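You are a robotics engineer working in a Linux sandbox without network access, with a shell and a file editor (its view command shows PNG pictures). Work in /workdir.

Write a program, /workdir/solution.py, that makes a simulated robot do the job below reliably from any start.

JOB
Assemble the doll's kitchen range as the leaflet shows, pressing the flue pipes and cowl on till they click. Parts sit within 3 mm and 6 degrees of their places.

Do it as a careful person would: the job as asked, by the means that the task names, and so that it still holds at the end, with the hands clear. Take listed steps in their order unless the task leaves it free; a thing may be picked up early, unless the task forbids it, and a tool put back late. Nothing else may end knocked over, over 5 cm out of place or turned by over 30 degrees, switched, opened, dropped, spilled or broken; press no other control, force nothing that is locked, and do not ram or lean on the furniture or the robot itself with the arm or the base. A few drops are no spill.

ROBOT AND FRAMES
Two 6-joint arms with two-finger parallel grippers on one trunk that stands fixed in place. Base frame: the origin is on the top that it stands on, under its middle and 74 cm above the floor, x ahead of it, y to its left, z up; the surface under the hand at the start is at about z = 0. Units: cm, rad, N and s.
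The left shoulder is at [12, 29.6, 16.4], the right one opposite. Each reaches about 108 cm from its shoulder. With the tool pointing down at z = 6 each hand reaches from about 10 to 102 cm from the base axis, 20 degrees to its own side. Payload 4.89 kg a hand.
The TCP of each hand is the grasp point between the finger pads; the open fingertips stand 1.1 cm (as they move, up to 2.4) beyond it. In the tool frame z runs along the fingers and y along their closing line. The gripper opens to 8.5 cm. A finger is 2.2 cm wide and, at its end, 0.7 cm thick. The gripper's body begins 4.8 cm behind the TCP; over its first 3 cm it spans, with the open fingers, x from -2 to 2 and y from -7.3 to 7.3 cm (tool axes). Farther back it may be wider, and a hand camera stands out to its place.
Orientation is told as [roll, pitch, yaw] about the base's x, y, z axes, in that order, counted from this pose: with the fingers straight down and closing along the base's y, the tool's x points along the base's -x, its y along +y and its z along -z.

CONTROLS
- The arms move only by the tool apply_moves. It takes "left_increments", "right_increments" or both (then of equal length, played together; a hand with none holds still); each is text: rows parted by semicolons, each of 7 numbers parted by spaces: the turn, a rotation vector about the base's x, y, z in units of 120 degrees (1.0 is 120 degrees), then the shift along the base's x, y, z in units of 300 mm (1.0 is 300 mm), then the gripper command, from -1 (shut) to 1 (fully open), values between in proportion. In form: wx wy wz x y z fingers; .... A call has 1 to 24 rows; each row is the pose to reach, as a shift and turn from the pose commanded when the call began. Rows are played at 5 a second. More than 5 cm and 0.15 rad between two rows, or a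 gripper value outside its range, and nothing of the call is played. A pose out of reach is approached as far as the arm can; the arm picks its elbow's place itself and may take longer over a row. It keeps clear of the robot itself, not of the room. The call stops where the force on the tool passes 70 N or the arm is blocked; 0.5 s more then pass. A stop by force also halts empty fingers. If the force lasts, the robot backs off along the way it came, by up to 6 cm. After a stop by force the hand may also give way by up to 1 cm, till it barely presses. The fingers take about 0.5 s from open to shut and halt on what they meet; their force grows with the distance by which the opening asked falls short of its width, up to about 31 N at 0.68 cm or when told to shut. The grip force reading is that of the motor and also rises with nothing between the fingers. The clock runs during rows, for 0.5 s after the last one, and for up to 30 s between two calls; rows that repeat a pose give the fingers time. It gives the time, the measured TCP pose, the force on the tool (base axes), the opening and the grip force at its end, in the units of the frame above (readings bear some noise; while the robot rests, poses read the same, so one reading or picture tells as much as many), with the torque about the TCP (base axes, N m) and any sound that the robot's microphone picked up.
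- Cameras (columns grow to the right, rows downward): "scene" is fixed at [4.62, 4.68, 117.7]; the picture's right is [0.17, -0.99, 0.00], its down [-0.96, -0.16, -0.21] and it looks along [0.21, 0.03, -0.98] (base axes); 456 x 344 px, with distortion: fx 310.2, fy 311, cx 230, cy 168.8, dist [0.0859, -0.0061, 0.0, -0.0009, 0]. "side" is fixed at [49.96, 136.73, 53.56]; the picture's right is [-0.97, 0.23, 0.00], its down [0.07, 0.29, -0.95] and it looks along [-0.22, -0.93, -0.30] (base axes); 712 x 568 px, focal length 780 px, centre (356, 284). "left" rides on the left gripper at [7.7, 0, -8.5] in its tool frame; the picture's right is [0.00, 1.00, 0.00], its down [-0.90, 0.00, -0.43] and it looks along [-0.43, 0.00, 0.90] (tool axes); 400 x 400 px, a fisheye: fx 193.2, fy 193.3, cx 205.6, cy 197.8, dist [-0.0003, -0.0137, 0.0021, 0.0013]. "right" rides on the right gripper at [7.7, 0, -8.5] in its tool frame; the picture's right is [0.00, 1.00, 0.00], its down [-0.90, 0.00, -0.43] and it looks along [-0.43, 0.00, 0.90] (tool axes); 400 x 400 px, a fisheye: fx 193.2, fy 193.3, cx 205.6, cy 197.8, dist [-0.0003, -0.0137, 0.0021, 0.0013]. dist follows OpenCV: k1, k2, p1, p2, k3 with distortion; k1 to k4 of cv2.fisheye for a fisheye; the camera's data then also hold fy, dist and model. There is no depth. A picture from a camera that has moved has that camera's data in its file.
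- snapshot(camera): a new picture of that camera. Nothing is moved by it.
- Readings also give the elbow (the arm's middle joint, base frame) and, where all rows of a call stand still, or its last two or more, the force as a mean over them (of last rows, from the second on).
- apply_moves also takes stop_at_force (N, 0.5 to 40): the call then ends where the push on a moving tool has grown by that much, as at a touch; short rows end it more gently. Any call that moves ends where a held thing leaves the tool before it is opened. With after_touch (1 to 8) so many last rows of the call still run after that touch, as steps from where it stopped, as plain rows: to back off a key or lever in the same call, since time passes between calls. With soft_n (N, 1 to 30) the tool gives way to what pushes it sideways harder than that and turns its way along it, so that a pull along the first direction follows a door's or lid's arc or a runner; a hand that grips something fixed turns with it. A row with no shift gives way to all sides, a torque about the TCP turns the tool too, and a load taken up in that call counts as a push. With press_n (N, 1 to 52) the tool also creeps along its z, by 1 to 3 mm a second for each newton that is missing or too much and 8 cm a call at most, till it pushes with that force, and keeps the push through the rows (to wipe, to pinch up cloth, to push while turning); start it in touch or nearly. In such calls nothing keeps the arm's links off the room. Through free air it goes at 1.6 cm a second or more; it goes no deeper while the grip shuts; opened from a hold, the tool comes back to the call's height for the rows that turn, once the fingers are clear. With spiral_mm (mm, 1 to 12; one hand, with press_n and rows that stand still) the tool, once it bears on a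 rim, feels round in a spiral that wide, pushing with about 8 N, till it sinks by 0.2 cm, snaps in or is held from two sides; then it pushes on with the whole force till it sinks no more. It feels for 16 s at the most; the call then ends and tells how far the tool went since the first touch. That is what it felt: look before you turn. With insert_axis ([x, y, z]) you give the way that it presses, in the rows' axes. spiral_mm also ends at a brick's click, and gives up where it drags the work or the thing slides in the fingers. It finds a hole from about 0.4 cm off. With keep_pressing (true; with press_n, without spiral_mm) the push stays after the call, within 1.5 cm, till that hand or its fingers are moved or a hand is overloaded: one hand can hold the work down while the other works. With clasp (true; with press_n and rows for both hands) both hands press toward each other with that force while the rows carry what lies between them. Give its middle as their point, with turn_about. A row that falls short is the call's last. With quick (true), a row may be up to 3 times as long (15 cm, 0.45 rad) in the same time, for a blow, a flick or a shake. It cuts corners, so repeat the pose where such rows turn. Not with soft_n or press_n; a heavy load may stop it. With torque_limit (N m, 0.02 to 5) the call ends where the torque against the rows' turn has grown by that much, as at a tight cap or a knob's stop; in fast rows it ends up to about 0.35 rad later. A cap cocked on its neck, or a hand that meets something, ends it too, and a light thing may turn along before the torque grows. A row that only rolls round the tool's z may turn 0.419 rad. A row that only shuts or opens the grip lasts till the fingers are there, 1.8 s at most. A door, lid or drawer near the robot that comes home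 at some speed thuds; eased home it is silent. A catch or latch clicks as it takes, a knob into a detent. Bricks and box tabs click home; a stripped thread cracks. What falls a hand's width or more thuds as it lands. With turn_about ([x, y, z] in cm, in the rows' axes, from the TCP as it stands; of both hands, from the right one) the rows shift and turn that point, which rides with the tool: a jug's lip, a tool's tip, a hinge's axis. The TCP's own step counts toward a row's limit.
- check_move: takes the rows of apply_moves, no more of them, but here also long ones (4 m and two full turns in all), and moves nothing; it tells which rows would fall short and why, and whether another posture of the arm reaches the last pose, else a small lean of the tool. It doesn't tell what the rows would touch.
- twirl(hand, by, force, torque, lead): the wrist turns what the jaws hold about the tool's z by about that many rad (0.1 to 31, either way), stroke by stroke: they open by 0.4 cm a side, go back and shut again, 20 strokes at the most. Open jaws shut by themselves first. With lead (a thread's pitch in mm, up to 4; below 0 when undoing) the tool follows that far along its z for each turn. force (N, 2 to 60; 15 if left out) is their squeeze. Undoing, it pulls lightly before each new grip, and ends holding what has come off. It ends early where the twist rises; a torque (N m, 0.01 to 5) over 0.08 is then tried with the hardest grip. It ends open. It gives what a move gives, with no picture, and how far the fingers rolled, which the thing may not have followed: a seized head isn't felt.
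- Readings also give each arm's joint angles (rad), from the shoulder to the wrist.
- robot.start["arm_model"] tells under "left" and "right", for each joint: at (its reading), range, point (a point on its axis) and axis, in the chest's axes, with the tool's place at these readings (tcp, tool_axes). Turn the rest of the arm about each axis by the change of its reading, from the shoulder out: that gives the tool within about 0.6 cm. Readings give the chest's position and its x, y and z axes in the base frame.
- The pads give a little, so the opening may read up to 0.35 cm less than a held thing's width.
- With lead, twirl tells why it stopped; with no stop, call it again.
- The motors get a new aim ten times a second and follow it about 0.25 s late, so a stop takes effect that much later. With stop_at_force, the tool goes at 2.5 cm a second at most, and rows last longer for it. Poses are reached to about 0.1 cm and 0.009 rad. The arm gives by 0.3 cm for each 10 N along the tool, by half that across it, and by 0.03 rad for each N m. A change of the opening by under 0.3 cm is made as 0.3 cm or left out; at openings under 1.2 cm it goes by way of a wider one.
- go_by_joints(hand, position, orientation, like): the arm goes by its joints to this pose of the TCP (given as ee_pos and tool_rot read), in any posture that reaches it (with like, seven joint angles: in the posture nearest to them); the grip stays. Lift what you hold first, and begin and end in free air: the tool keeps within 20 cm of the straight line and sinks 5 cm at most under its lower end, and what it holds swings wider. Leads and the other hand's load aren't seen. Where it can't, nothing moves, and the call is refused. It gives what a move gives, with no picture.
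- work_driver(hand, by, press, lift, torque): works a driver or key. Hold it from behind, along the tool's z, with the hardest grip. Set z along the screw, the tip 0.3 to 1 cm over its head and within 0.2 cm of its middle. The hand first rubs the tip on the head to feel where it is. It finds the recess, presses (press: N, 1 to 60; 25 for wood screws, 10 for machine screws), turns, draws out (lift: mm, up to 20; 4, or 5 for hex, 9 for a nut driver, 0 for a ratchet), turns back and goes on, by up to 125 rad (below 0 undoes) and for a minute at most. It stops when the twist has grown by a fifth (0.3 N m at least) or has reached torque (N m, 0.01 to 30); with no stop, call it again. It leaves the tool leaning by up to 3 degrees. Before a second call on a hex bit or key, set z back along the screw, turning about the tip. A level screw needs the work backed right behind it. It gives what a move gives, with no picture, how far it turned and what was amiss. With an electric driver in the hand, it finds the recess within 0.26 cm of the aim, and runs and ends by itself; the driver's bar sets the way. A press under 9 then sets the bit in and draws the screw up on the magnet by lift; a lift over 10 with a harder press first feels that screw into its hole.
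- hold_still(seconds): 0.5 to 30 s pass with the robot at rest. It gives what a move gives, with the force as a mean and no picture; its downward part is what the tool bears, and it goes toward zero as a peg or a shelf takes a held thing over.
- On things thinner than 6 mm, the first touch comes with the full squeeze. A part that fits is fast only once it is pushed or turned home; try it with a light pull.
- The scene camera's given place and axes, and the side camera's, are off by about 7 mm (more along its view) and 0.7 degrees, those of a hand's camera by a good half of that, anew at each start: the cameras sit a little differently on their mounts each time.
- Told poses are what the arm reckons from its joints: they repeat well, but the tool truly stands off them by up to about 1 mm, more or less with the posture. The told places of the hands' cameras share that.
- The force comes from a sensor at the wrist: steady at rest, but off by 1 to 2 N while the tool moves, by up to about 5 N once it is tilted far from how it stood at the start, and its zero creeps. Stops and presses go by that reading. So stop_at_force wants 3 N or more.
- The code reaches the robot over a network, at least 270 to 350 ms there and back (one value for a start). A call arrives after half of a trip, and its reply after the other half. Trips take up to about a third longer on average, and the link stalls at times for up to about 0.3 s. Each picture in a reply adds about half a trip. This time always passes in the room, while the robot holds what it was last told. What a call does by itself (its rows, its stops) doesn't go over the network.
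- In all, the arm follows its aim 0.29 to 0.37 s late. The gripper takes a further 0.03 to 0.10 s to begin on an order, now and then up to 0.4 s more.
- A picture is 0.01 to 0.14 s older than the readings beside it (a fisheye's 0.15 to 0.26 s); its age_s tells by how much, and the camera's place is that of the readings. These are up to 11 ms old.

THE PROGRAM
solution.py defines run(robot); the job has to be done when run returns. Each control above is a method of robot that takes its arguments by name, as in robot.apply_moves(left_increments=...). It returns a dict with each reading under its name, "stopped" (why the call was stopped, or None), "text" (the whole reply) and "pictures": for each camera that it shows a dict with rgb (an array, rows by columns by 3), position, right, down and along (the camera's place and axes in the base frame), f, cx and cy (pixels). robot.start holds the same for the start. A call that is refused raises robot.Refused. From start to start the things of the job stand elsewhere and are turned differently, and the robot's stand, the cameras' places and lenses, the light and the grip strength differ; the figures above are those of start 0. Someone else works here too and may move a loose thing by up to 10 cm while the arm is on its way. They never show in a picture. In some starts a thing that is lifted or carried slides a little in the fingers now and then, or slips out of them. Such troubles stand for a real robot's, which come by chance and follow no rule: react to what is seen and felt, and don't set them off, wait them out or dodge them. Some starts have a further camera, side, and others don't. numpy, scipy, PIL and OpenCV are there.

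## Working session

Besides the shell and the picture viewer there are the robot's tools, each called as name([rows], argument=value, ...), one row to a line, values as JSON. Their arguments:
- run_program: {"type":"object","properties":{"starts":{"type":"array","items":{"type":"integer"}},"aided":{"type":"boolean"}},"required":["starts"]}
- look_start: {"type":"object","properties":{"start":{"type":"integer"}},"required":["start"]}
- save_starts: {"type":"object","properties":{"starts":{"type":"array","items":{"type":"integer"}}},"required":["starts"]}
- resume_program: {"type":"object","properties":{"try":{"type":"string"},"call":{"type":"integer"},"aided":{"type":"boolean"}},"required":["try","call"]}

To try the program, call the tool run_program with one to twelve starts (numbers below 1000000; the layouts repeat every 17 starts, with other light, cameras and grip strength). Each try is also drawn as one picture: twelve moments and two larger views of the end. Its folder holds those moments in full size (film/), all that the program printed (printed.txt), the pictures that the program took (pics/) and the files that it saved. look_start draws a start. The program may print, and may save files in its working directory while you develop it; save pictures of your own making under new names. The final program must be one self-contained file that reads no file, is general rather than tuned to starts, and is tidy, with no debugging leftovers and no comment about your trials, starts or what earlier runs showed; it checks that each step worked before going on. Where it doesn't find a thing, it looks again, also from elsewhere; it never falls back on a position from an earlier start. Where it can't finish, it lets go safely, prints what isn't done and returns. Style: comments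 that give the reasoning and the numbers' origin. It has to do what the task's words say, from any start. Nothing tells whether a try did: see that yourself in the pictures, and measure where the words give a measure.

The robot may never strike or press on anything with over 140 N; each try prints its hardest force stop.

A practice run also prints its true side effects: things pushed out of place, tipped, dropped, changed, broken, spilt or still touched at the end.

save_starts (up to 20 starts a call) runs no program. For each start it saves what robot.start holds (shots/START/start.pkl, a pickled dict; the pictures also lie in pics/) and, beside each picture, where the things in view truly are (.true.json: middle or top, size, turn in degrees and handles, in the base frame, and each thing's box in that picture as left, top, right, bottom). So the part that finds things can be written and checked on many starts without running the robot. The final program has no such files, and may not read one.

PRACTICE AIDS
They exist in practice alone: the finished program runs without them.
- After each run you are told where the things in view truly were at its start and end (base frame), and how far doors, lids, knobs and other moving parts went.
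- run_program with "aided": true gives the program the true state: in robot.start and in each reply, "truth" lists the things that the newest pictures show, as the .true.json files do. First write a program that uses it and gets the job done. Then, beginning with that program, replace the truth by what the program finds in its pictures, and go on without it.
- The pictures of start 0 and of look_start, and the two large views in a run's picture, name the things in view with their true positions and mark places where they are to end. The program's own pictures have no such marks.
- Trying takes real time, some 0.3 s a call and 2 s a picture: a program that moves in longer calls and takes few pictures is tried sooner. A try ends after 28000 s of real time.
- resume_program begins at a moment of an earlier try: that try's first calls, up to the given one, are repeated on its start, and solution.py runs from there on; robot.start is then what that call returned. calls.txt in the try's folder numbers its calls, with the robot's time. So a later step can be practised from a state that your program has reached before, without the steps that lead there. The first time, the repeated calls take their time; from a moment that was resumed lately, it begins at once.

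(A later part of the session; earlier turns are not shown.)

run_program(starts=[51,52,54,55,58,59,60,61,62,64,66,67], aided=true)

```text
start 51: the program ran to its end; ended at 2693 s after 1436 calls; force stops 0; side effects: range cover is still touched; picture: runs/012_start51/film.png
truly, at the start (base frame, cm): fire grate middle [18.4, 20.5, 1.6], turned 178.0 degrees; glowing coal heap middle [22.4, 37.9, 1.8], turned -165.0 degrees; loaf tin middle [2.7, 26.9, 1.1], turned 163.0 degrees; ash pan middle [28.0, 25.8, 1.8], turned 50.0 degrees; fire door panel middle [38.4, 39.8, 1.3], turned -114.0 degrees; oven door panel middle [37.0, 32.0, 3.7], turned -90.0 degrees; hob plate middle [39.1, 19.5, 1.9], turned -90.0 degrees; hotplate cover middle [10.4, -16.1, 1.1], turned 139.0 degrees; stew pot middle [23.2, -30.3, 2.2], turned 165.0 degrees; stew pot lid middle [9.9, 10.8, 1.0], turned -76.0 degrees; tiny kettle middle [43.6, 5.9, 3.0], turned -128.0 degrees; long flue pipe middle [38.9, -2.9, 1.7], turned -162.0 degrees; brass flue pipe middle [34.6, -16.3, 1.7], turned -116.0 degrees; flue cowl middle [41.4, -13.8, 2.0], turned -12.0 degrees; range leaflet middle [61.4, 2.4, 13.3], turned -90.0 degrees; beige project board middle [33.5, 7.0, 1.1], turned -90.0 degrees
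truly, at the end (base frame, cm): fire grate middle [25.6, 10.9, 6.2], turned 0.0 degrees; glowing coal heap middle [25.4, 10.9, 6.7], turned 81.0 degrees; loaf tin middle [25.5, 4.6, 4.8], turned -90.0 degrees; ash pan middle [24.3, 10.8, 4.6], turned -90.0 degrees; fire door panel middle [22.5, 10.8, 7.4], turned -90.0 degrees; oven door panel middle [22.4, 4.7, 6.5], turned -90.0 degrees; hob plate middle [25.3, 7.2, 9.8], turned -90.0 degrees; hotplate cover middle [10.2, -16.2, 5.0], turned 140.0 degrees; stew pot middle [23.5, -30.5, 2.2], turned 169.0 degrees; stew pot lid middle [9.9, 10.8, 1.0], turned -76.0 degrees; tiny kettle middle [43.5, 5.9, 3.0], turned -128.0 degrees; long flue pipe middle [27.2, 7.2, 13.0], turned -157.0 degrees; brass flue pipe middle [27.2, 7.2, 17.0], turned 65.0 degrees; flue cowl middle [27.2, 7.2, 19.0], turned 32.0 degrees; range body middle [24.4, 7.1, 5.1], turned -90.0 degrees; beige project board middle [33.4, 7.0, 1.1], turned -90.0 degrees
The pot is not fitted.
le "solution.py", line 1877, in fit_part
    self.recover(part, move)
    ~~~~~~~~~~~~^^^^^^^^^^^^
  File "solution.py", line 1845, in recover
    self.set_down(move, move.start)
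    ~~~~~~~~~~~~~^^^^^^^^^^^^^^^^^^
  File "solution.py", line 1762, in set_down
    self.travel(arm, shifted(world.range @ place @ inverse(arm.load[1]), HOVER * Z))
    ~~~~~~~~~~~^^^^^^^^^^^^^^^^^^^^^^^^^^^^^^^^^^^^^^^^^^^^^^^^^^^^^^^^^^^^^^^^^^^^^
  File "solution.py", line 1546, in travel
    raise Trouble(f"no free way was found for the {arm.name} arm")
<run_path>.Trouble: no free way was found for the right arm

start 52: the program ran to its end; ended at 2872 s after 1500 calls; force stops 0; side effects: none; picture: runs/012_start52/film.png
truly, at the start (base frame, cm): fire grate middle [17.6, 17.1, 1.6], turned -61.0 degrees; glowing coal heap middle [18.5, 31.2, 1.8], turned -117.0 degrees; loaf tin middle [24.5, 19.7, 2.0], turned -163.0 degrees; ash pan middle [37.0, 0.8, 1.8], turned -28.0 degrees; fire door panel middle [44.5, 23.3, 1.3], turned 32.0 degrees; oven door panel middle [37.0, 27.0, 3.7], turned -90.0 degrees; hob plate middle [39.1, 14.5, 1.9], turned -90.0 degrees; hotplate cover middle [8.9, 8.5, 1.1], turned 109.0 degrees; stew pot middle [24.2, -24.1, 2.2], turned -55.0 degrees; stew pot lid middle [16.1, -30.9, 1.2], turned 63.0 degrees; tiny kettle middle [27.6, -18.5, 3.0], turned 19.0 degrees; long flue pipe middle [44.0, -8.9, 1.7], turned -144.0 degrees; brass flue pipe middle [33.4, -22.6, 1.7], turned 138.0 degrees; flue cowl middle [43.5, -2.9, 2.0], turned 80.0 degrees; range leaflet middle [61.5, 6.0, 13.3], turned -90.0 degrees; beige project board middle [33.5, 2.0, 1.1], turned -90.0 degrees
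truly, at the end (base frame, cm): fire grate middle [25.5, 5.7, 6.2], turned 90.0 degrees; glowing coal heap middle [25.3, 5.8, 6.7], turned -123.0 degrees; loaf tin middle [25.3, -0.3, 4.8], turned 90.0 degrees; ash pan middle [24.2, 5.6, 4.6], turned -90.0 degrees; fire door panel middle [30.5, 24.7, 3.0], turned 1.0 degrees; oven door panel middle [22.4, -0.5, 6.5], turned -90.0 degrees; hob plate middle [25.2, 1.9, 9.8], turned -90.0 degrees; hotplate cover middle [8.9, 8.8, 1.1], turned 112.0 degrees; stew pot middle [23.9, -24.5, 2.2], turned -55.0 degrees; stew pot lid middle [16.2, -30.8, 1.2], turned 62.0 degrees; tiny kettle middle [24.5, -2.5, 11.6], turned -91.0 degrees; long flue pipe middle [27.1, 1.9, 13.0], turned 152.0 degrees; brass flue pipe middle [27.1, 1.9, 17.0], turned 153.0 degrees; flue cowl middle [27.1, 1.9, 19.0], turned 57.0 degrees
The fire door is not fitted.
The pot is not fitted.
The cover is not fitted.
The lid is not fitted.

start 54: the program ran to its end; ended at 1681 s after 860 calls; force stops 0; side effects: range pot is still touched; range cowl is still touched; picture: runs/012_start54/film.png
truly, at the start (base frame, cm): fire grate middle [12.0, 24.6, 0.7], turned 39.0 degrees; glowing coal heap middle [21.7, 47.9, 0.9], turned -129.0 degrees; loaf tin middle [9.4, 16.9, 1.1], turned 34.0 degrees; ash pan middle [37.8, -5.3, 1.8], turned 45.0 degrees; fire door panel middle [41.3, 32.9, 1.3], turned -165.0 degrees; oven door panel middle [37.0, 32.0, 3.7], turned -90.0 degrees; hob plate middle [38.9, 13.8, 1.9], turned -15.0 degrees; hotplate cover middle [18.5, -23.6, 2.0], turned 37.0 degrees; stew pot middle [19.5, -33.1, 1.7], turned -56.0 degrees; stew pot lid middle [25.8, -16.5, 1.9], turned 34.0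 degrees; tiny kettle middle [44.8, 3.7, 3.0], turned -111.0 degrees; long flue pipe middle [43.7, -14.6, 1.7], turned 84.0 degrees; brass flue pipe middle [39.2, -21.1, 1.7], turned 153.0 degrees; flue cowl middle [45.6, -2.1, 2.0], turned 99.0 degrees; range leaflet middle [61.0, 8.4, 13.3], turned -92.0 degrees; beige project board middle [33.5, 7.0, 1.1], turned -90.0 degrees
truly, at the end (base frame, cm): fire grate middle [25.5, 10.8, 6.2], turned -90.0 degrees; glowing coal heap middle [25.7, 11.0, 6.7], turned -159.0 degrees; loaf tin middle [25.4, 4.7, 4.8], turned 91.0 degrees; ash pan middle [24.2, 10.8, 4.6], turned -90.0 degrees; fire door panel middle [37.2, 31.9, 2.1], turned 0.0 degrees; oven door panel middle [22.4, 4.7, 6.5], turned -90.0 degrees; hob plate middle [25.6, 7.2, 12.2], turned -90.0 degrees; hotplate cover middle [18.5, -23.6, 2.0], turned 37.0 degrees; stew pot middle [24.3, 7.4, 13.9], turned -93.0 degrees; stew pot lid middle [25.8, -16.5, 1.9], turned 34.0 degrees; tiny kettle middle [44.8, 3.8, 3.0], turned -111.0 degrees; long flue pipe middle [26.1, 7.2, 15.8], turned 70.0 degrees; brass flue pipe middle [24.6, 7.2, 19.5], turned 21.0 degrees; flue cowl middle [23.9, 7.2, 21.4], turned 121.0 degrees; range body middle [24.3, 7.1, 5.1], turned -90.0 degrees; beige project board middle [33.5, 7.0, 1.1], turned -90.0 degrees
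The fire door is not fitted.
le "solution.py", line 1877, in fit_part
    self.recover(part, move)
    ~~~~~~~~~~~~^^^^^^^^^^^^
  File "solution.py", line 1845, in recover
    self.set_down(move, move.start)
    ~~~~~~~~~~~~~^^^^^^^^^^^^^^^^^^
  File "solution.py", line 1762, in set_down
    self.travel(arm, shifted(world.range @ place @ inverse(arm.load[1]), HOVER * Z))
    ~~~~~~~~~~~^^^^^^^^^^^^^^^^^^^^^^^^^^^^^^^^^^^^^^^^^^^^^^^^^^^^^^^^^^^^^^^^^^^^^
  File "solution.py", line 1546, in travel
    raise Trouble(f"no free way was found for the {arm.name} arm")
<run_path>.Trouble: no free way was found for the right arm

start 55: the program ran to its end; ended at 221 s after 93 calls; force stops 0; side effects: range tin is still touched; picture: runs/012_start55/film.png
truly, at the start (base frame, cm): fire grate middle [12.8, 8.5, 0.7], turned 136.0 degrees; loaf tin middle [18.8, 43.9, 2.0], turned 61.0 degrees; ash pan middle [37.2, -5.2, 1.8], turned -101.0 degrees; fire door panel middle [42.0, 36.7, 1.3], turned -18.0 degrees; oven door panel middle [37.0, 32.0, 3.7], turned -90.0 degrees; hob plate middle [45.6, 10.4, 1.9], turned 92.0 degrees; hotplate cover middle [21.6, -33.1, 1.5], turned -21.0 degrees; stew pot middle [22.5, -6.1, 2.2], turned 8.0 degrees; stew pot lid middle [4.7, -21.1, 1.0], turned -165.0 degrees; tiny kettle middle [47.0, -6.9, 3.0], turned 84.0 degrees; long flue pipe middle [39.1, 7.0, 1.7], turned 160.0 degrees; brass flue pipe middle [39.4, -20.7, 1.7], turned -116.0 degrees; flue cowl middle [28.7, -14.3, 2.0], turned 175.0 degrees; range leaflet middle [60.7, 6.9, 13.3], turned -91.0 degrees; beige project board middle [33.5, 7.0, 1.1], turned -90.0 degrees; range body middle [24.2, 7.0, 5.1], turned -90.0 degrees
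truly, at the end (base frame, cm): fire grate middle [25.4, 10.8, 6.2], turned -90.0 degrees; glowing coal heap middle [7.3, 24.0, 0.9], turned -34.0 degrees; loaf tin middle [18.7, 43.9, 2.2], turned 61.0 degrees; ash pan middle [37.2, -5.2, 1.8], turned -101.0 degrees; fire door panel middle [42.0, 36.7, 1.3], turned -18.0 degrees; oven door panel middle [37.0, 32.0, 3.7], turned -90.0 degrees; hob plate middle [45.6, 10.4, 1.9], turned 92.0 degrees; stew pot middle [21.8, -12.0, 2.2], turned 17.0 degrees; tiny kettle middle [47.0, -6.9, 3.0], turned 84.0 degrees; long flue pipe middle [39.1, 7.0, 1.7], turned 160.0 degrees; brass flue pipe middle [39.4, -20.7, 1.7], turned -116.0 degrees; flue cowl middle [28.7, -14.3, 2.0], turned 175.0 degrees; range body middle [24.2, 7.0, 5.1], turned -90.0 degrees; beige project board middle [33.5, 7.0, 1.1], turned -90.0 degrees
rt, move)
    ~~~~~~~~~~~~^^^^^^^^^^^^
  File "solution.py", line 1845, in recover
    self.set_down(move, move.start)
    ~~~~~~~~~~~~~^^^^^^^^^^^^^^^^^^
  File "solution.py", line 1762, in set_down
    self.travel(arm, shifted(world.range @ place @ inverse(arm.load[1]), HOVER * Z))
    ~~~~~~~~~~~^^^^^^^^^^^^^^^^^^^^^^^^^^^^^^^^^^^^^^^^^^^^^^^^^^^^^^^^^^^^^^^^^^^^^
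  File "solution.py", line 1547, in travel
    arm.play(rows)
    ~~~~~~~~^^^^^^
  File "solution.py", line 646, in play
    raise Trouble(stopped or f"the {self.name} arm fell short")
<run_path>.Trouble: the right arm fell short

start 58: the program ran to its end; ended at 2310 s after 973 calls; force stops 0; side effects: range cover is still touched; picture: runs/012_start58/film.png
truly, at the start (base frame, cm): fire grate middle [16.0, 31.5, 1.2], turned -32.0 degrees; glowing coal heap middle [24.1, 9.9, 1.8], turned 85.0 degrees; loaf tin middle [14.5, 11.7, 1.2], turned -68.0 degrees; ash pan middle [36.4, 4.2, 1.8], turned 112.0 degrees; fire door panel middle [36.0, 30.0, 1.3], turned 50.0 degrees; oven door panel middle [37.0, 22.0, 3.7], turned -90.0 degrees; hob plate middle [41.2, -6.7, 1.9], turned 31.0 degrees; hotplate cover middle [8.4, 0.6, 1.1], turned 120.0 degrees; stew pot middle [24.6, -15.6, 2.2], turned -24.0 degrees; stew pot lid middle [19.2, -32.1, 1.9], turned 47.0 degrees; tiny kettle middle [36.6, -16.4, 3.0], turned -101.0 degrees; long flue pipe middle [33.1, -24.1, 1.7], turned 134.0 degrees; brass flue pipe middle [36.6, -36.2, 1.7], turned 161.0 degrees; flue cowl middle [43.2, -15.9, 2.0], turned -173.0 degrees; range leaflet middle [60.2, -3.0, 13.3], turned -90.0 degrees; beige project board middle [33.5, -3.0, 1.1], turned -90.0 degrees
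truly, at the end (base frame, cm): fire grate middle [25.4, 0.8, 6.2], turned -180.0 degrees; glowing coal heap middle [25.3, 0.9, 6.7], turned 160.0 degrees; loaf tin middle [14.5, 11.7, 1.2], turned -68.0 degrees; ash pan middle [24.2, 0.6, 4.6], turned -90.0 degrees; fire door panel middle [29.5, 20.1, 3.0], turned -179.0 degrees; oven door panel middle [22.3, -5.4, 6.5], turned -90.0 degrees; hob plate middle [25.1, -3.0, 9.8], turned -90.0 degrees; hotplate cover middle [8.3, 0.6, 5.1], turned 120.0 degrees; stew pot middle [24.1, -15.8, 2.2], turned -34.0 degrees; stew pot lid middle [19.2, -32.1, 1.9], turned 47.0 degrees; tiny kettle middle [36.6, -16.4, 3.0], turned -101.0 degrees; long flue pipe middle [32.9, -9.5, 1.7], turned -3.0 degrees; brass flue pipe middle [34.3, -4.7, 1.7], turned -62.0 degrees; flue cowl middle [45.3, -4.8, 1.8], turned 177.0 degrees; range body middle [24.3, -3.0, 5.1], turned -90.0 degrees; beige project board middle [33.5, -3.0, 1.1], turned -90.0 degrees
The loaf tin is not fitted.
The fire door is not fitted.
The pot is not fitted.
le "solution.py", line 1877, in fit_part
    self.recover(part, move)
    ~~~~~~~~~~~~^^^^^^^^^^^^
  File "solution.py", line 1845, in recover
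    self.set_down(move, move.start)
    ~~~~~~~~~~~~~^^^^^^^^^^^^^^^^^^
  File "solution.py", line 1762, in set_down
    self.travel(arm, shifted(world.range @ place @ inverse(arm.load[1]), HOVER * Z))
    ~~~~~~~~~~~^^^^^^^^^^^^^^^^^^^^^^^^^^^^^^^^^^^^^^^^^^^^^^^^^^^^^^^^^^^^^^^^^^^^^
  File "solution.py", line 1546, in travel
    raise Trouble(f"no free way was found for the {arm.name} arm")
<run_path>.Trouble: no free way was found for the right arm

start 59: the program ran to its end; ended at 1143 s after 538 calls; force stops 0; side effects: none; picture: runs/012_start59/film.png
truly, at the start (base frame, cm): fire grate middle [16.2, 20.1, 1.3], turned 128.0 degrees; glowing coal heap middle [18.1, 25.9, 1.8], turned 179.0 degrees; loaf tin middle [27.2, 22.6, 2.0], turned -55.0 degrees; ash pan middle [28.5, 4.1, 1.8], turned 115.0 degrees; fire door panel middle [32.6, 15.7, 1.3], turned 121.0 degrees; oven door panel middle [37.0, 12.0, 3.7], turned -90.0 degrees; hob plate middle [40.2, -6.7, 1.9], turned 93.0 degrees; hotplate cover middle [7.0, -13.2, 1.1], turned 131.0 degrees; stew pot middle [20.0, -31.9, 2.2], turned -46.0 degrees; stew pot lid middle [13.0, -19.3, 1.0], turned -15.0 degrees; tiny kettle middle [29.6, -32.7, 3.0], turned 8.0 degrees; long flue pipe middle [38.0, -26.8, 1.7], turned 132.0 degrees; brass flue pipe middle [38.2, -47.5, 1.7], turned 114.0 degrees; flue cowl middle [46.4, -17.5, 2.0], turned 113.0 degrees; range leaflet middle [60.4, -16.8, 13.3], turned -92.0 degrees; beige project board middle [33.5, -13.0, 1.1], turned -90.0 degrees
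truly, at the end (base frame, cm): fire grate middle [25.4, -8.9, 6.2], turned 1.0 degrees; glowing coal heap middle [25.5, -8.9, 6.7], turned 92.0 degrees; loaf tin middle [25.3, -15.2, 4.8], turned 89.0 degrees; ash pan middle [28.7, 3.9, 1.8], turned 119.0 degrees; fire door panel middle [29.5, 10.2, 3.0], turned -179.0 degrees; oven door panel middle [22.2, -15.1, 6.5], turned -90.0 degrees; hob plate middle [24.9, -12.6, 9.8], turned -90.0 degrees; hotplate cover middle [7.0, -13.2, 1.1], turned 131.0 degrees; stew pot middle [20.0, -31.9, 2.2], turned -46.0 degrees; stew pot lid middle [13.0, -19.3, 1.0], turned -15.0 degrees; tiny kettle middle [29.6, -32.7, 3.0], turned 8.0 degrees; long flue pipe middle [26.8, -12.6, 13.0], turned -48.0 degrees; brass flue pipe middle [38.2, -47.5, 1.7], turned 114.0 degrees; flue cowl middle [46.4, -17.5, 2.0], turned 113.0 degrees; range leaflet middle [60.4, -16.8, 13.3], turned -92.0 degrees; beige project board middle [33.5, -13.0, 1.1], turned -90.0 degrees
The ash pan is not fitted.
The fire door is not fitted.
^^^^^^^^^^^^^^^^^^^^^^^^^^^^^^^
  File "solution.py", line 1558, in look
    for tool in itertools.islice(viewpoints(arm, np.array(point, float), distance, unit(toward), self.obstacles()), 4):
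                ~~~~~~~~~~~~~~~~^^^^^^^^^^^^^^^^^^^^^^^^^^^^^^^^^^^^^^^^^^^^^^^^^^^^^^^^^^^^^^^^^^^^^^^^^^^^^^^^^^^^^^
  File "solution.py", line 810, in viewpoints
    cost = angle(-axes[:, 2], toward) / 10 + farther / 3 + 0.5 * np.abs(joints - q).sum()
                                                                        ~~~~~~~^~~
TypeError: unsupported operand type(s) for -: 'float' and 'NoneType'

start 60: the program ran to its end; ended at 2605 s after 1265 calls; force stops 0; side effects: range cover is still touched; picture: runs/012_start60/film.png
truly, at the start (base frame, cm): fire grate middle [20.1, 37.2, 1.3], turned 139.0 degrees; glowing coal heap middle [16.3, 11.1, 1.3], turned 99.0 degrees; loaf tin middle [8.8, -0.1, 1.1], turned -141.0 degrees; ash pan middle [34.0, 13.6, 1.8], turned -52.0 degrees; fire door panel middle [27.1, 26.5, 1.3], turned -108.0 degrees; oven door panel middle [37.0, 22.0, 3.7], turned -90.0 degrees; hob plate middle [40.8, 1.6, 1.9], turned 4.0 degrees; hotplate cover middle [21.8, -23.5, 2.0], turned -70.0 degrees; stew pot middle [13.5, -18.3, 1.3], turned 127.0 degrees; stew pot lid middle [14.6, -28.4, 1.0], turned 106.0 degrees; tiny kettle middle [40.1, -21.2, 3.0], turned -149.0 degrees; long flue pipe middle [46.7, -10.8, 1.7], turned 90.0 degrees; brass flue pipe middle [28.7, -28.6, 1.7], turned -140.0 degrees; flue cowl middle [46.9, -6.8, 2.0], turned -23.0 degrees; range leaflet middle [60.4, -4.3, 13.3], turned -91.0 degrees; beige project board middle [33.5, -3.0, 1.1], turned -90.0 degrees
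truly, at the end (base frame, cm): glowing coal heap middle [25.5, 0.9, 6.7], turned 55.0 degrees; loaf tin middle [25.4, -5.1, 4.8], turned 89.0 degrees; ash pan middle [24.3, 0.8, 4.6], turned -90.0 degrees; fire door panel middle [37.8, 22.1, 2.1], turned -180.0 degrees; oven door panel middle [22.4, -5.3, 6.5], turned -90.0 degrees; hob plate middle [25.3, -2.8, 9.8], turned -90.0 degrees; hotplate cover middle [22.0, -23.5, 3.8], turned -70.0 degrees; stew pot middle [12.5, -18.7, 1.3], turned 126.0 degrees; stew pot lid middle [14.6, -28.4, 1.0], turned 106.0 degrees; tiny kettle middle [40.1, -21.2, 3.0], turned -149.0 degrees; long flue pipe middle [27.2, -2.8, 13.0], turned -103.0 degrees; brass flue pipe middle [27.2, -2.8, 17.0], turned -146.0 degrees; flue cowl middle [27.2, -2.8, 19.0], turned 8.0 degrees; range body middle [24.4, -2.9, 5.1], turned -90.0 degrees; beige project board middle [33.5, -3.0, 1.1], turned -90.0 degrees; range leaflet middle [60.4, -4.3, 13.3], turned -91.0 degrees
The fire door is not fitted.
The pot is not fitted.
solution.py", line 1764, in set_down
    arm.line(shifted(world.range @ place @ inverse(arm.load[1]), 1.0 * Z))
    ~~~~~~~~^^^^^^^^^^^^^^^^^^^^^^^^^^^^^^^^^^^^^^^^^^^^^^^^^^^^^^^^^^^^^^
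  File "solution.py", line 653, in line
    return self.play([between(self.aim, target, i / count) for i in range(1, count + 1)] + [target], **options)
           ~~~~~~~~~^^^^^^^^^^^^^^^^^^^^^^^^^^^^^^^^^^^^^^^^^^^^^^^^^^^^^^^^^^^^^^^^^^^^^^^^^^^^^^^^^^^^^^^^^^^
  File "solution.py", line 646, in play
    raise Trouble(stopped or f"the {self.name} arm fell short")
<run_path>.Trouble: the right arm fell short

start 61: the program ran to its end; ended at 1138 s after 512 calls; force stops 0; side effects: none; picture: runs/012_start61/film.png
truly, at the start (base frame, cm): fire grate middle [11.0, 11.6, 0.7], turned 104.0 degrees; glowing coal heap middle [6.2, 24.6, 0.9], turned 39.0 degrees; loaf tin middle [20.1, 36.3, 2.0], turned -166.0 degrees; ash pan middle [38.8, 23.7, 1.8], turned 90.0 degrees; fire door panel middle [46.2, 31.8, 1.3], turned 67.0 degrees; oven door panel middle [37.0, 32.0, 3.7], turned -90.0 degrees; hob plate middle [41.4, 1.1, 1.9], turned -64.0 degrees; hotplate cover middle [23.0, -11.6, 2.0], turned 8.0 degrees; stew pot middle [21.3, -30.1, 2.2], turned -105.0 degrees; stew pot lid middle [12.4, -5.5, 1.0], turned 55.0 degrees; tiny kettle middle [43.1, -14.9, 3.0], turned 7.0 degrees; long flue pipe middle [45.8, -10.1, 1.7], turned -139.0 degrees; brass flue pipe middle [36.6, -19.7, 1.7], turned 139.0 degrees; flue cowl middle [32.9, 13.3, 2.0], turned -7.0 degrees; range leaflet middle [60.9, 4.9, 13.3], turned -90.0 degrees
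truly, at the end (base frame, cm): fire grate middle [25.6, 10.8, 6.2], turned -90.0 degrees; glowing coal heap middle [25.5, 10.9, 6.7], turned -34.0 degrees; loaf tin middle [25.4, 4.5, 4.8], turned 90.0 degrees; ash pan middle [24.2, 10.7, 4.6], turned -90.0 degrees; fire door panel middle [38.2, 30.7, 1.8], turned 13.0 degrees; oven door panel middle [33.6, 33.0, 1.2], turned -91.0 degrees; hob plate middle [41.4, 1.1, 1.9], turned -64.0 degrees; hotplate cover middle [23.0, -11.6, 2.0], turned 8.0 degrees; stew pot middle [21.3, -30.1, 2.2], turned -106.0 degrees; stew pot lid middle [12.4, -5.5, 1.0], turned 55.0 degrees; tiny kettle middle [43.1, -14.9, 3.0], turned 7.0 degrees; long flue pipe middle [45.8, -10.1, 1.7], turned -139.0 degrees; brass flue pipe middle [36.6, -19.7, 1.7], turned 139.0 degrees; flue cowl middle [32.9, 13.3, 2.0], turned -7.0 degrees; beige project board middle [33.5, 7.0, 1.1], turned -90.0 degrees; range leaflet middle [60.9, 4.9, 13.3], turned -90.0 degrees
The oven door is not fitted.
ver
    self.set_down(move, move.start)
    ~~~~~~~~~~~~~^^^^^^^^^^^^^^^^^^
  File "solution.py", line 1762, in set_down
    self.travel(arm, shifted(world.range @ place @ inverse(arm.load[1]), HOVER * Z))
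    ~~~~~~~~~~~^^^^^^^^^^^^^^^^^^^^^^^^^^^^^^^^^^^^^^^^^^^^^^^^^^^^^^^^^^^^^^^^^^^^^
  File "solution.py", line 1547, in travel
    arm.play(rows)
    ~~~~~~~~^^^^^^
  File "solution.py", line 646, in play
    raise Trouble(stopped or f"the {self.name} arm fell short")
<run_path>.Trouble: stopped in row 13 (left hand): the held thing left the tool; the commanded pose is now the measured one

start 62: the program ran to its end; ended at 2914 s after 1486 calls; force stops 1, the hardest at 83 N; side effects: range lid is still touched; picture: runs/012_start62/film.png
truly, at the start (base frame, cm): fire grate middle [25.6, 20.4, 1.6], turned -90.0 degrees; glowing coal heap middle [16.7, 32.4, 1.4], turned -36.0 degrees; loaf tin middle [15.3, 21.6, 1.5], turned 33.0 degrees; ash pan middle [39.2, 0.2, 1.8], turned -55.0 degrees; fire door panel middle [44.8, 38.3, 1.3], turned 87.0 degrees; oven door panel middle [37.0, 32.0, 3.7], turned -90.0 degrees; hob plate middle [38.0, 14.6, 1.9], turned -60.0 degrees; hotplate cover middle [20.5, -33.2, 1.5], turned -10.0 degrees; stew pot middle [26.1, -28.3, 2.2], turned 125.0 degrees; stew pot lid middle [24.1, -17.9, 1.9], turned -75.0 degrees; tiny kettle middle [45.4, -8.0, 3.0], turned 18.0 degrees; long flue pipe middle [32.9, -5.1, 1.7], turned 169.0 degrees; brass flue pipe middle [33.8, -28.0, 1.7], turned 116.0 degrees; flue cowl middle [28.1, -10.4, 2.0], turned -11.0 degrees; range leaflet middle [61.1, -3.2, 13.3], turned -92.0 degrees; beige project board middle [33.5, 7.0, 1.1], turned -90.0 degrees
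truly, at the end (base frame, cm): fire grate middle [25.6, 11.1, 6.2], turned 90.0 degrees; glowing coal heap middle [25.8, 10.9, 6.7], turned 171.0 degrees; loaf tin middle [25.6, 4.8, 4.8], turned 90.0 degrees; ash pan middle [24.3, 11.0, 4.6], turned -90.0 degrees; fire door panel middle [37.8, 31.9, 2.1], turned 180.0 degrees; oven door panel middle [22.5, 4.8, 6.5], turned -90.0 degrees; hob plate middle [25.3, 7.3, 9.8], turned -90.0 degrees; hotplate cover middle [20.6, -33.3, 1.4], turned -11.0 degrees; stew pot middle [26.1, -28.4, 2.2], turned 125.0 degrees; stew pot lid middle [25.0, 7.2, 15.0], turned 22.0 degrees; tiny kettle middle [24.8, 2.8, 11.6], turned -91.0 degrees; long flue pipe middle [27.3, 7.3, 13.0], turned 54.0 degrees; brass flue pipe middle [27.3, 7.3, 17.0], turned -107.0 degrees; flue cowl middle [27.3, 7.3, 19.0], turned 4.0 degrees; range body middle [24.4, 7.3, 5.1], turned -90.0 degrees; beige project board middle [33.5, 7.1, 1.1], turned -90.0 degrees
The fire door is not fitted.
The pot is not fitted.
The cover is not fitted.
0, cost=1.0, short=0.0), Pinch(point=(0, 0, 1.6), axis=array([1., 0., 0.]), width=3.1, room=1.0, cost=1.0, short=0.0), Pinch(point=(0, 0, 1.6), axis=array([0.90630779, 0.42261826, 0.        ]), width=3.1, room=1.0, cost=1.0, short=0.0)], travel=0.5, play=0.15, wires=[<<run_path>.Cone object at 0x7f9594912cf0>, <<run_path>.Cone object at 0x7f9594912d60>, <<run_path>.Cone object at 0x7f9594912dd0>, <<run_path>.Cone object at 0x7f9594912e40>, <<run_path>.Cone object at 0x7f9594912eb0>, <<run_path>.Cone object at 0x7f9594912f20>], out=(0, 0, 1), tipped=(0, 0), clicks=False, push=None, host='hob')

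start 64: the program ran to its end; ended at 2192 s after 1002 calls; force stops 0; side effects: range cover is still touched; picture: runs/012_start64/film.png
truly, at the start (base frame, cm): fire grate middle [10.7, 24.3, 0.7], turned -169.0 degrees; glowing coal heap middle [10.6, 2.2, 0.9], turned -153.0 degrees; loaf tin middle [24.8, 30.0, 2.0], turned -136.0 degrees; ash pan middle [41.0, 19.7, 1.8], turned -85.0 degrees; fire door panel middle [47.8, 25.8, 1.3], turned 31.0 degrees; oven door panel middle [37.0, 27.0, 3.7], turned -90.0 degrees; hob plate middle [38.4, -4.1, 1.9], turned -154.0 degrees; hotplate cover middle [26.2, -25.3, 2.0], turned 84.0 degrees; stew pot middle [17.7, -21.1, 2.2], turned 122.0 degrees; stew pot lid middle [20.0, -30.9, 1.9], turned -136.0 degrees; tiny kettle middle [45.5, 13.2, 3.0], turned -42.0 degrees; long flue pipe middle [33.8, -16.6, 1.7], turned -147.0 degrees; brass flue pipe middle [37.7, -20.5, 1.7], turned 157.0 degrees; flue cowl middle [26.2, -16.9, 2.0], turned 29.0 degrees; range leaflet middle [60.6, 0.9, 13.3], turned -88.0 degrees; beige project board middle [33.5, 2.0, 1.1], turned -90.0 degrees
truly, at the end (base frame, cm): fire grate middle [25.6, 5.6, 6.2], turned 90.0 degrees; glowing coal heap middle [25.7, 5.6, 6.7], turned -86.0 degrees; loaf tin middle [25.4, -0.4, 4.8], turned 88.0 degrees; ash pan middle [24.2, 5.5, 4.6], turned -90.0 degrees; fire door panel middle [34.9, 26.9, 2.2], turned -180.0 degrees; oven door panel middle [22.4, -0.5, 6.5], turned -90.0 degrees; hob plate middle [25.2, 1.8, 9.8], turned -90.0 degrees; hotplate cover middle [26.2, -25.3, 6.0], turned 84.0 degrees; stew pot middle [39.2, -11.1, 2.2], turned -13.0 degrees; stew pot lid middle [20.0, -30.9, 1.9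], turned -136.0 degrees; tiny kettle middle [45.5, 13.2, 3.0], turned -42.0 degrees; long flue pipe middle [27.1, 1.8, 13.0], turned 146.0 degrees; brass flue pipe middle [27.1, 1.8, 17.0], turned -67.0 degrees; flue cowl middle [27.1, 1.8, 19.0], turned 60.0 degrees; range body middle [24.3, 1.9, 5.1], turned -90.0 degrees; beige project board middle [33.5, 2.0, 1.1], turned -90.0 degrees
The fire door is not fitted.
The pot is not fitted.
le "solution.py", line 1877, in fit_part
    self.recover(part, move)
    ~~~~~~~~~~~~^^^^^^^^^^^^
  File "solution.py", line 1845, in recover
    self.set_down(move, move.start)
    ~~~~~~~~~~~~~^^^^^^^^^^^^^^^^^^
  File "solution.py", line 1762, in set_down
    self.travel(arm, shifted(world.range @ place @ inverse(arm.load[1]), HOVER * Z))
    ~~~~~~~~~~~^^^^^^^^^^^^^^^^^^^^^^^^^^^^^^^^^^^^^^^^^^^^^^^^^^^^^^^^^^^^^^^^^^^^^
  File "solution.py", line 1546, in travel
    raise Trouble(f"no free way was found for the {arm.name} arm")
<run_path>.Trouble: no free way was found for the right arm

start 66: the program ran to its end; ended at 2652 s after 1266 calls; force stops 0; side effects: none; picture: runs/012_start66/film.png
truly, at the start (base frame, cm): fire grate middle [16.7, 25.0, 1.4], turned 123.0 degrees; glowing coal heap middle [14.0, 10.2, 0.9], turned -153.0 degrees; loaf tin middle [26.6, 26.8, 2.0], turned 150.0 degrees; ash pan middle [46.6, 3.7, 1.8], turned -175.0 degrees; fire door panel middle [43.5, 21.9, 1.3], turned -89.0 degrees; oven door panel middle [37.0, 22.0, 3.7], turned -90.0 degrees; hob plate middle [35.9, -7.5, 1.9], turned -88.0 degrees; hotplate cover middle [10.0, -0.4, 1.1], turned -120.0 degrees; stew pot middle [10.2, -7.3, 1.3], turned -87.0 degrees; stew pot lid middle [19.6, -40.5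, 1.9], turned -12.0 degrees; tiny kettle middle [41.6, -25.4, 3.0], turned -104.0 degrees; long flue pipe middle [32.7, 4.4, 1.7], turned 109.0 degrees; brass flue pipe middle [30.6, -39.5, 1.7], turned 125.0 degrees; flue cowl middle [43.6, -12.7, 2.0], turned 43.0 degrees; range leaflet middle [59.9, 2.4, 13.3], turned -90.0 degrees; beige project board middle [33.5, -3.0, 1.1], turned -90.0 degrees
truly, at the end (base frame, cm): fire grate middle [25.6, 0.7, 6.2], turned -1.0 degrees; glowing coal heap middle [25.5, 0.8, 6.7], turned 166.0 degrees; loaf tin middle [25.5, -5.3, 4.8], turned 89.0 degrees; ash pan middle [24.3, 0.6, 4.6], turned -91.0 degrees; fire door panel middle [30.7, 19.9, 3.0], turned -180.0 degrees; oven door panel middle [22.4, -5.4, 6.5], turned -91.0 degrees; hob plate middle [25.2, -2.9, 9.8], turned -91.0 degrees; hotplate cover middle [12.7, 6.6, 1.1], turned -117.0 degrees; stew pot middle [24.5, -3.0, 10.8], turned -91.0 degrees; stew pot lid middle [19.8, -40.7, 1.9], turned -11.0 degrees; tiny kettle middle [24.4, -7.4, 11.6], turned -91.0 degrees; long flue pipe middle [32.1, -0.9, 2.2], turned 80.0 degrees; brass flue pipe middle [35.9, 3.7, 1.7], turned -48.0 degrees; flue cowl middle [48.1, -10.1, 2.0], turned -152.0 degrees
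The fire door is not fitted.
The cover is not fitted.
The lid is not fitted.

start 67: the program ran to its end; ended at 2259 s after 1075 calls; force stops 0; side effects: range kettle is still touched; picture: runs/012_start67/film.png
truly, at the start (base frame, cm): fire grate middle [8.3, 6.0, 0.7], turned 51.0 degrees; glowing coal heap middle [5.0, 23.8, 0.9], turned -21.0 degrees; loaf tin middle [10.1, 27.3, 1.1], turned -89.0 degrees; ash pan middle [30.1, 22.0, 1.8], turned -90.0 degrees; fire door panel middle [38.1, 38.3, 1.3], turned -23.0 degrees; oven door panel middle [37.0, 32.0, 3.7], turned -90.0 degrees; hob plate middle [39.1, 19.5, 1.9], turned -90.0 degrees; hotplate cover middle [19.8, -33.0, 1.5], turned 147.0 degrees; stew pot middle [16.1, -21.7, 1.6], turned -61.0 degrees; stew pot lid middle [26.3, -28.9, 1.9], turned 26.0 degrees; tiny kettle middle [43.4, -2.0, 3.0], turned 41.0 degrees; long flue pipe middle [26.9, -6.7, 1.7], turned -107.0 degrees; brass flue pipe middle [41.5, -18.1, 1.7], turned 130.0 degrees; flue cowl middle [39.5, 5.7, 2.0], turned 70.0 degrees; range leaflet middle [60.7, 4.9, 13.3], turned -88.0 degrees
truly, at the end (base frame, cm): fire grate middle [25.6, 10.8, 6.2], turned 180.0 degrees; glowing coal heap middle [25.6, 10.7, 6.7], turned -95.0 degrees; loaf tin middle [25.4, 4.6, 4.8], turned -91.0 degrees; ash pan middle [24.3, 10.7, 4.6], turned -90.0 degrees; fire door panel middle [38.1, 38.3, 1.3], turned -23.0 degrees; oven door panel middle [22.5, 4.6, 6.5], turned -90.0 degrees; hob plate middle [26.0, 7.1, 10.1], turned -90.0 degrees; hotplate cover middle [23.6, 10.9, 11.4], turned 146.0 degrees; stew pot middle [15.9, -21.8, 1.5], turned -58.0 degrees; stew pot lid middle [26.3, -28.9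, 1.9], turned 26.0 degrees; tiny kettle middle [24.5, 3.5, 13.7], turned -91.0 degrees; long flue pipe middle [27.5, 7.1, 13.4], turned 21.0 degrees; brass flue pipe middle [25.7, 10.9, 9.4], turned -55.0 degrees; flue cowl middle [34.9, 10.4, 2.0], turned 0.0 degrees; range body middle [24.4, 7.0, 5.1], turned -90.0 degrees; beige project board middle [33.5, 7.0, 1.1], turned -90.0 degrees
The fire door is not fitted.
The pot is not fitted.
ile "solution.py", line 1877, in fit_part
    self.recover(part, move)
    ~~~~~~~~~~~~^^^^^^^^^^^^
  File "solution.py", line 1845, in recover
    self.set_down(move, move.start)
    ~~~~~~~~~~~~~^^^^^^^^^^^^^^^^^^
  File "solution.py", line 1762, in set_down
    self.travel(arm, shifted(world.range @ place @ inverse(arm.load[1]), HOVER * Z))
    ~~~~~~~~~~~^^^^^^^^^^^^^^^^^^^^^^^^^^^^^^^^^^^^^^^^^^^^^^^^^^^^^^^^^^^^^^^^^^^^^
  File "solution.py", line 1546, in travel
    raise Trouble(f"no free way was found for the {arm.name} arm")
<run_path>.Trouble: no free way was found for the left arm
```

```bash
cd /workdir; wc -l src/*.py; ls dev; ls runs | tail -20
```

```text
    92 src/10_maths.py
   172 src/20_shapes.py
   186 src/30_models.py
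   226 src/40_robot.py
   145 src/50_space.py
    92 src/55_world.py
   164 src/60_sight.py
   266 src/65_find.py
   163 src/70_plan.py
   387 src/80_job.py
  1893 total
base0.py
build.sh
cal.pkl
e4.py
kin0.py
lay.py
log.py
loose
meas.py
mk0.sh
mock.py
mv0.py
off.py
p0.py
p1.py
par0.pkl
parts.pkl
prb.py
prt.py
rng.py
show.py
t_bias.py
t_close.py
t_diag.py
t_find.py
t_plan.py
t_rests.py
vw.py
009_start45
009_start49
010_start0
010_start10
010_start5
011_start0
011_start10
011_start5
012_start51
012_start52
012_start54
012_start55
012_start58
012_start59
012_start60
012_start61
012_start62
012_start64
012_start66
012_start67
```

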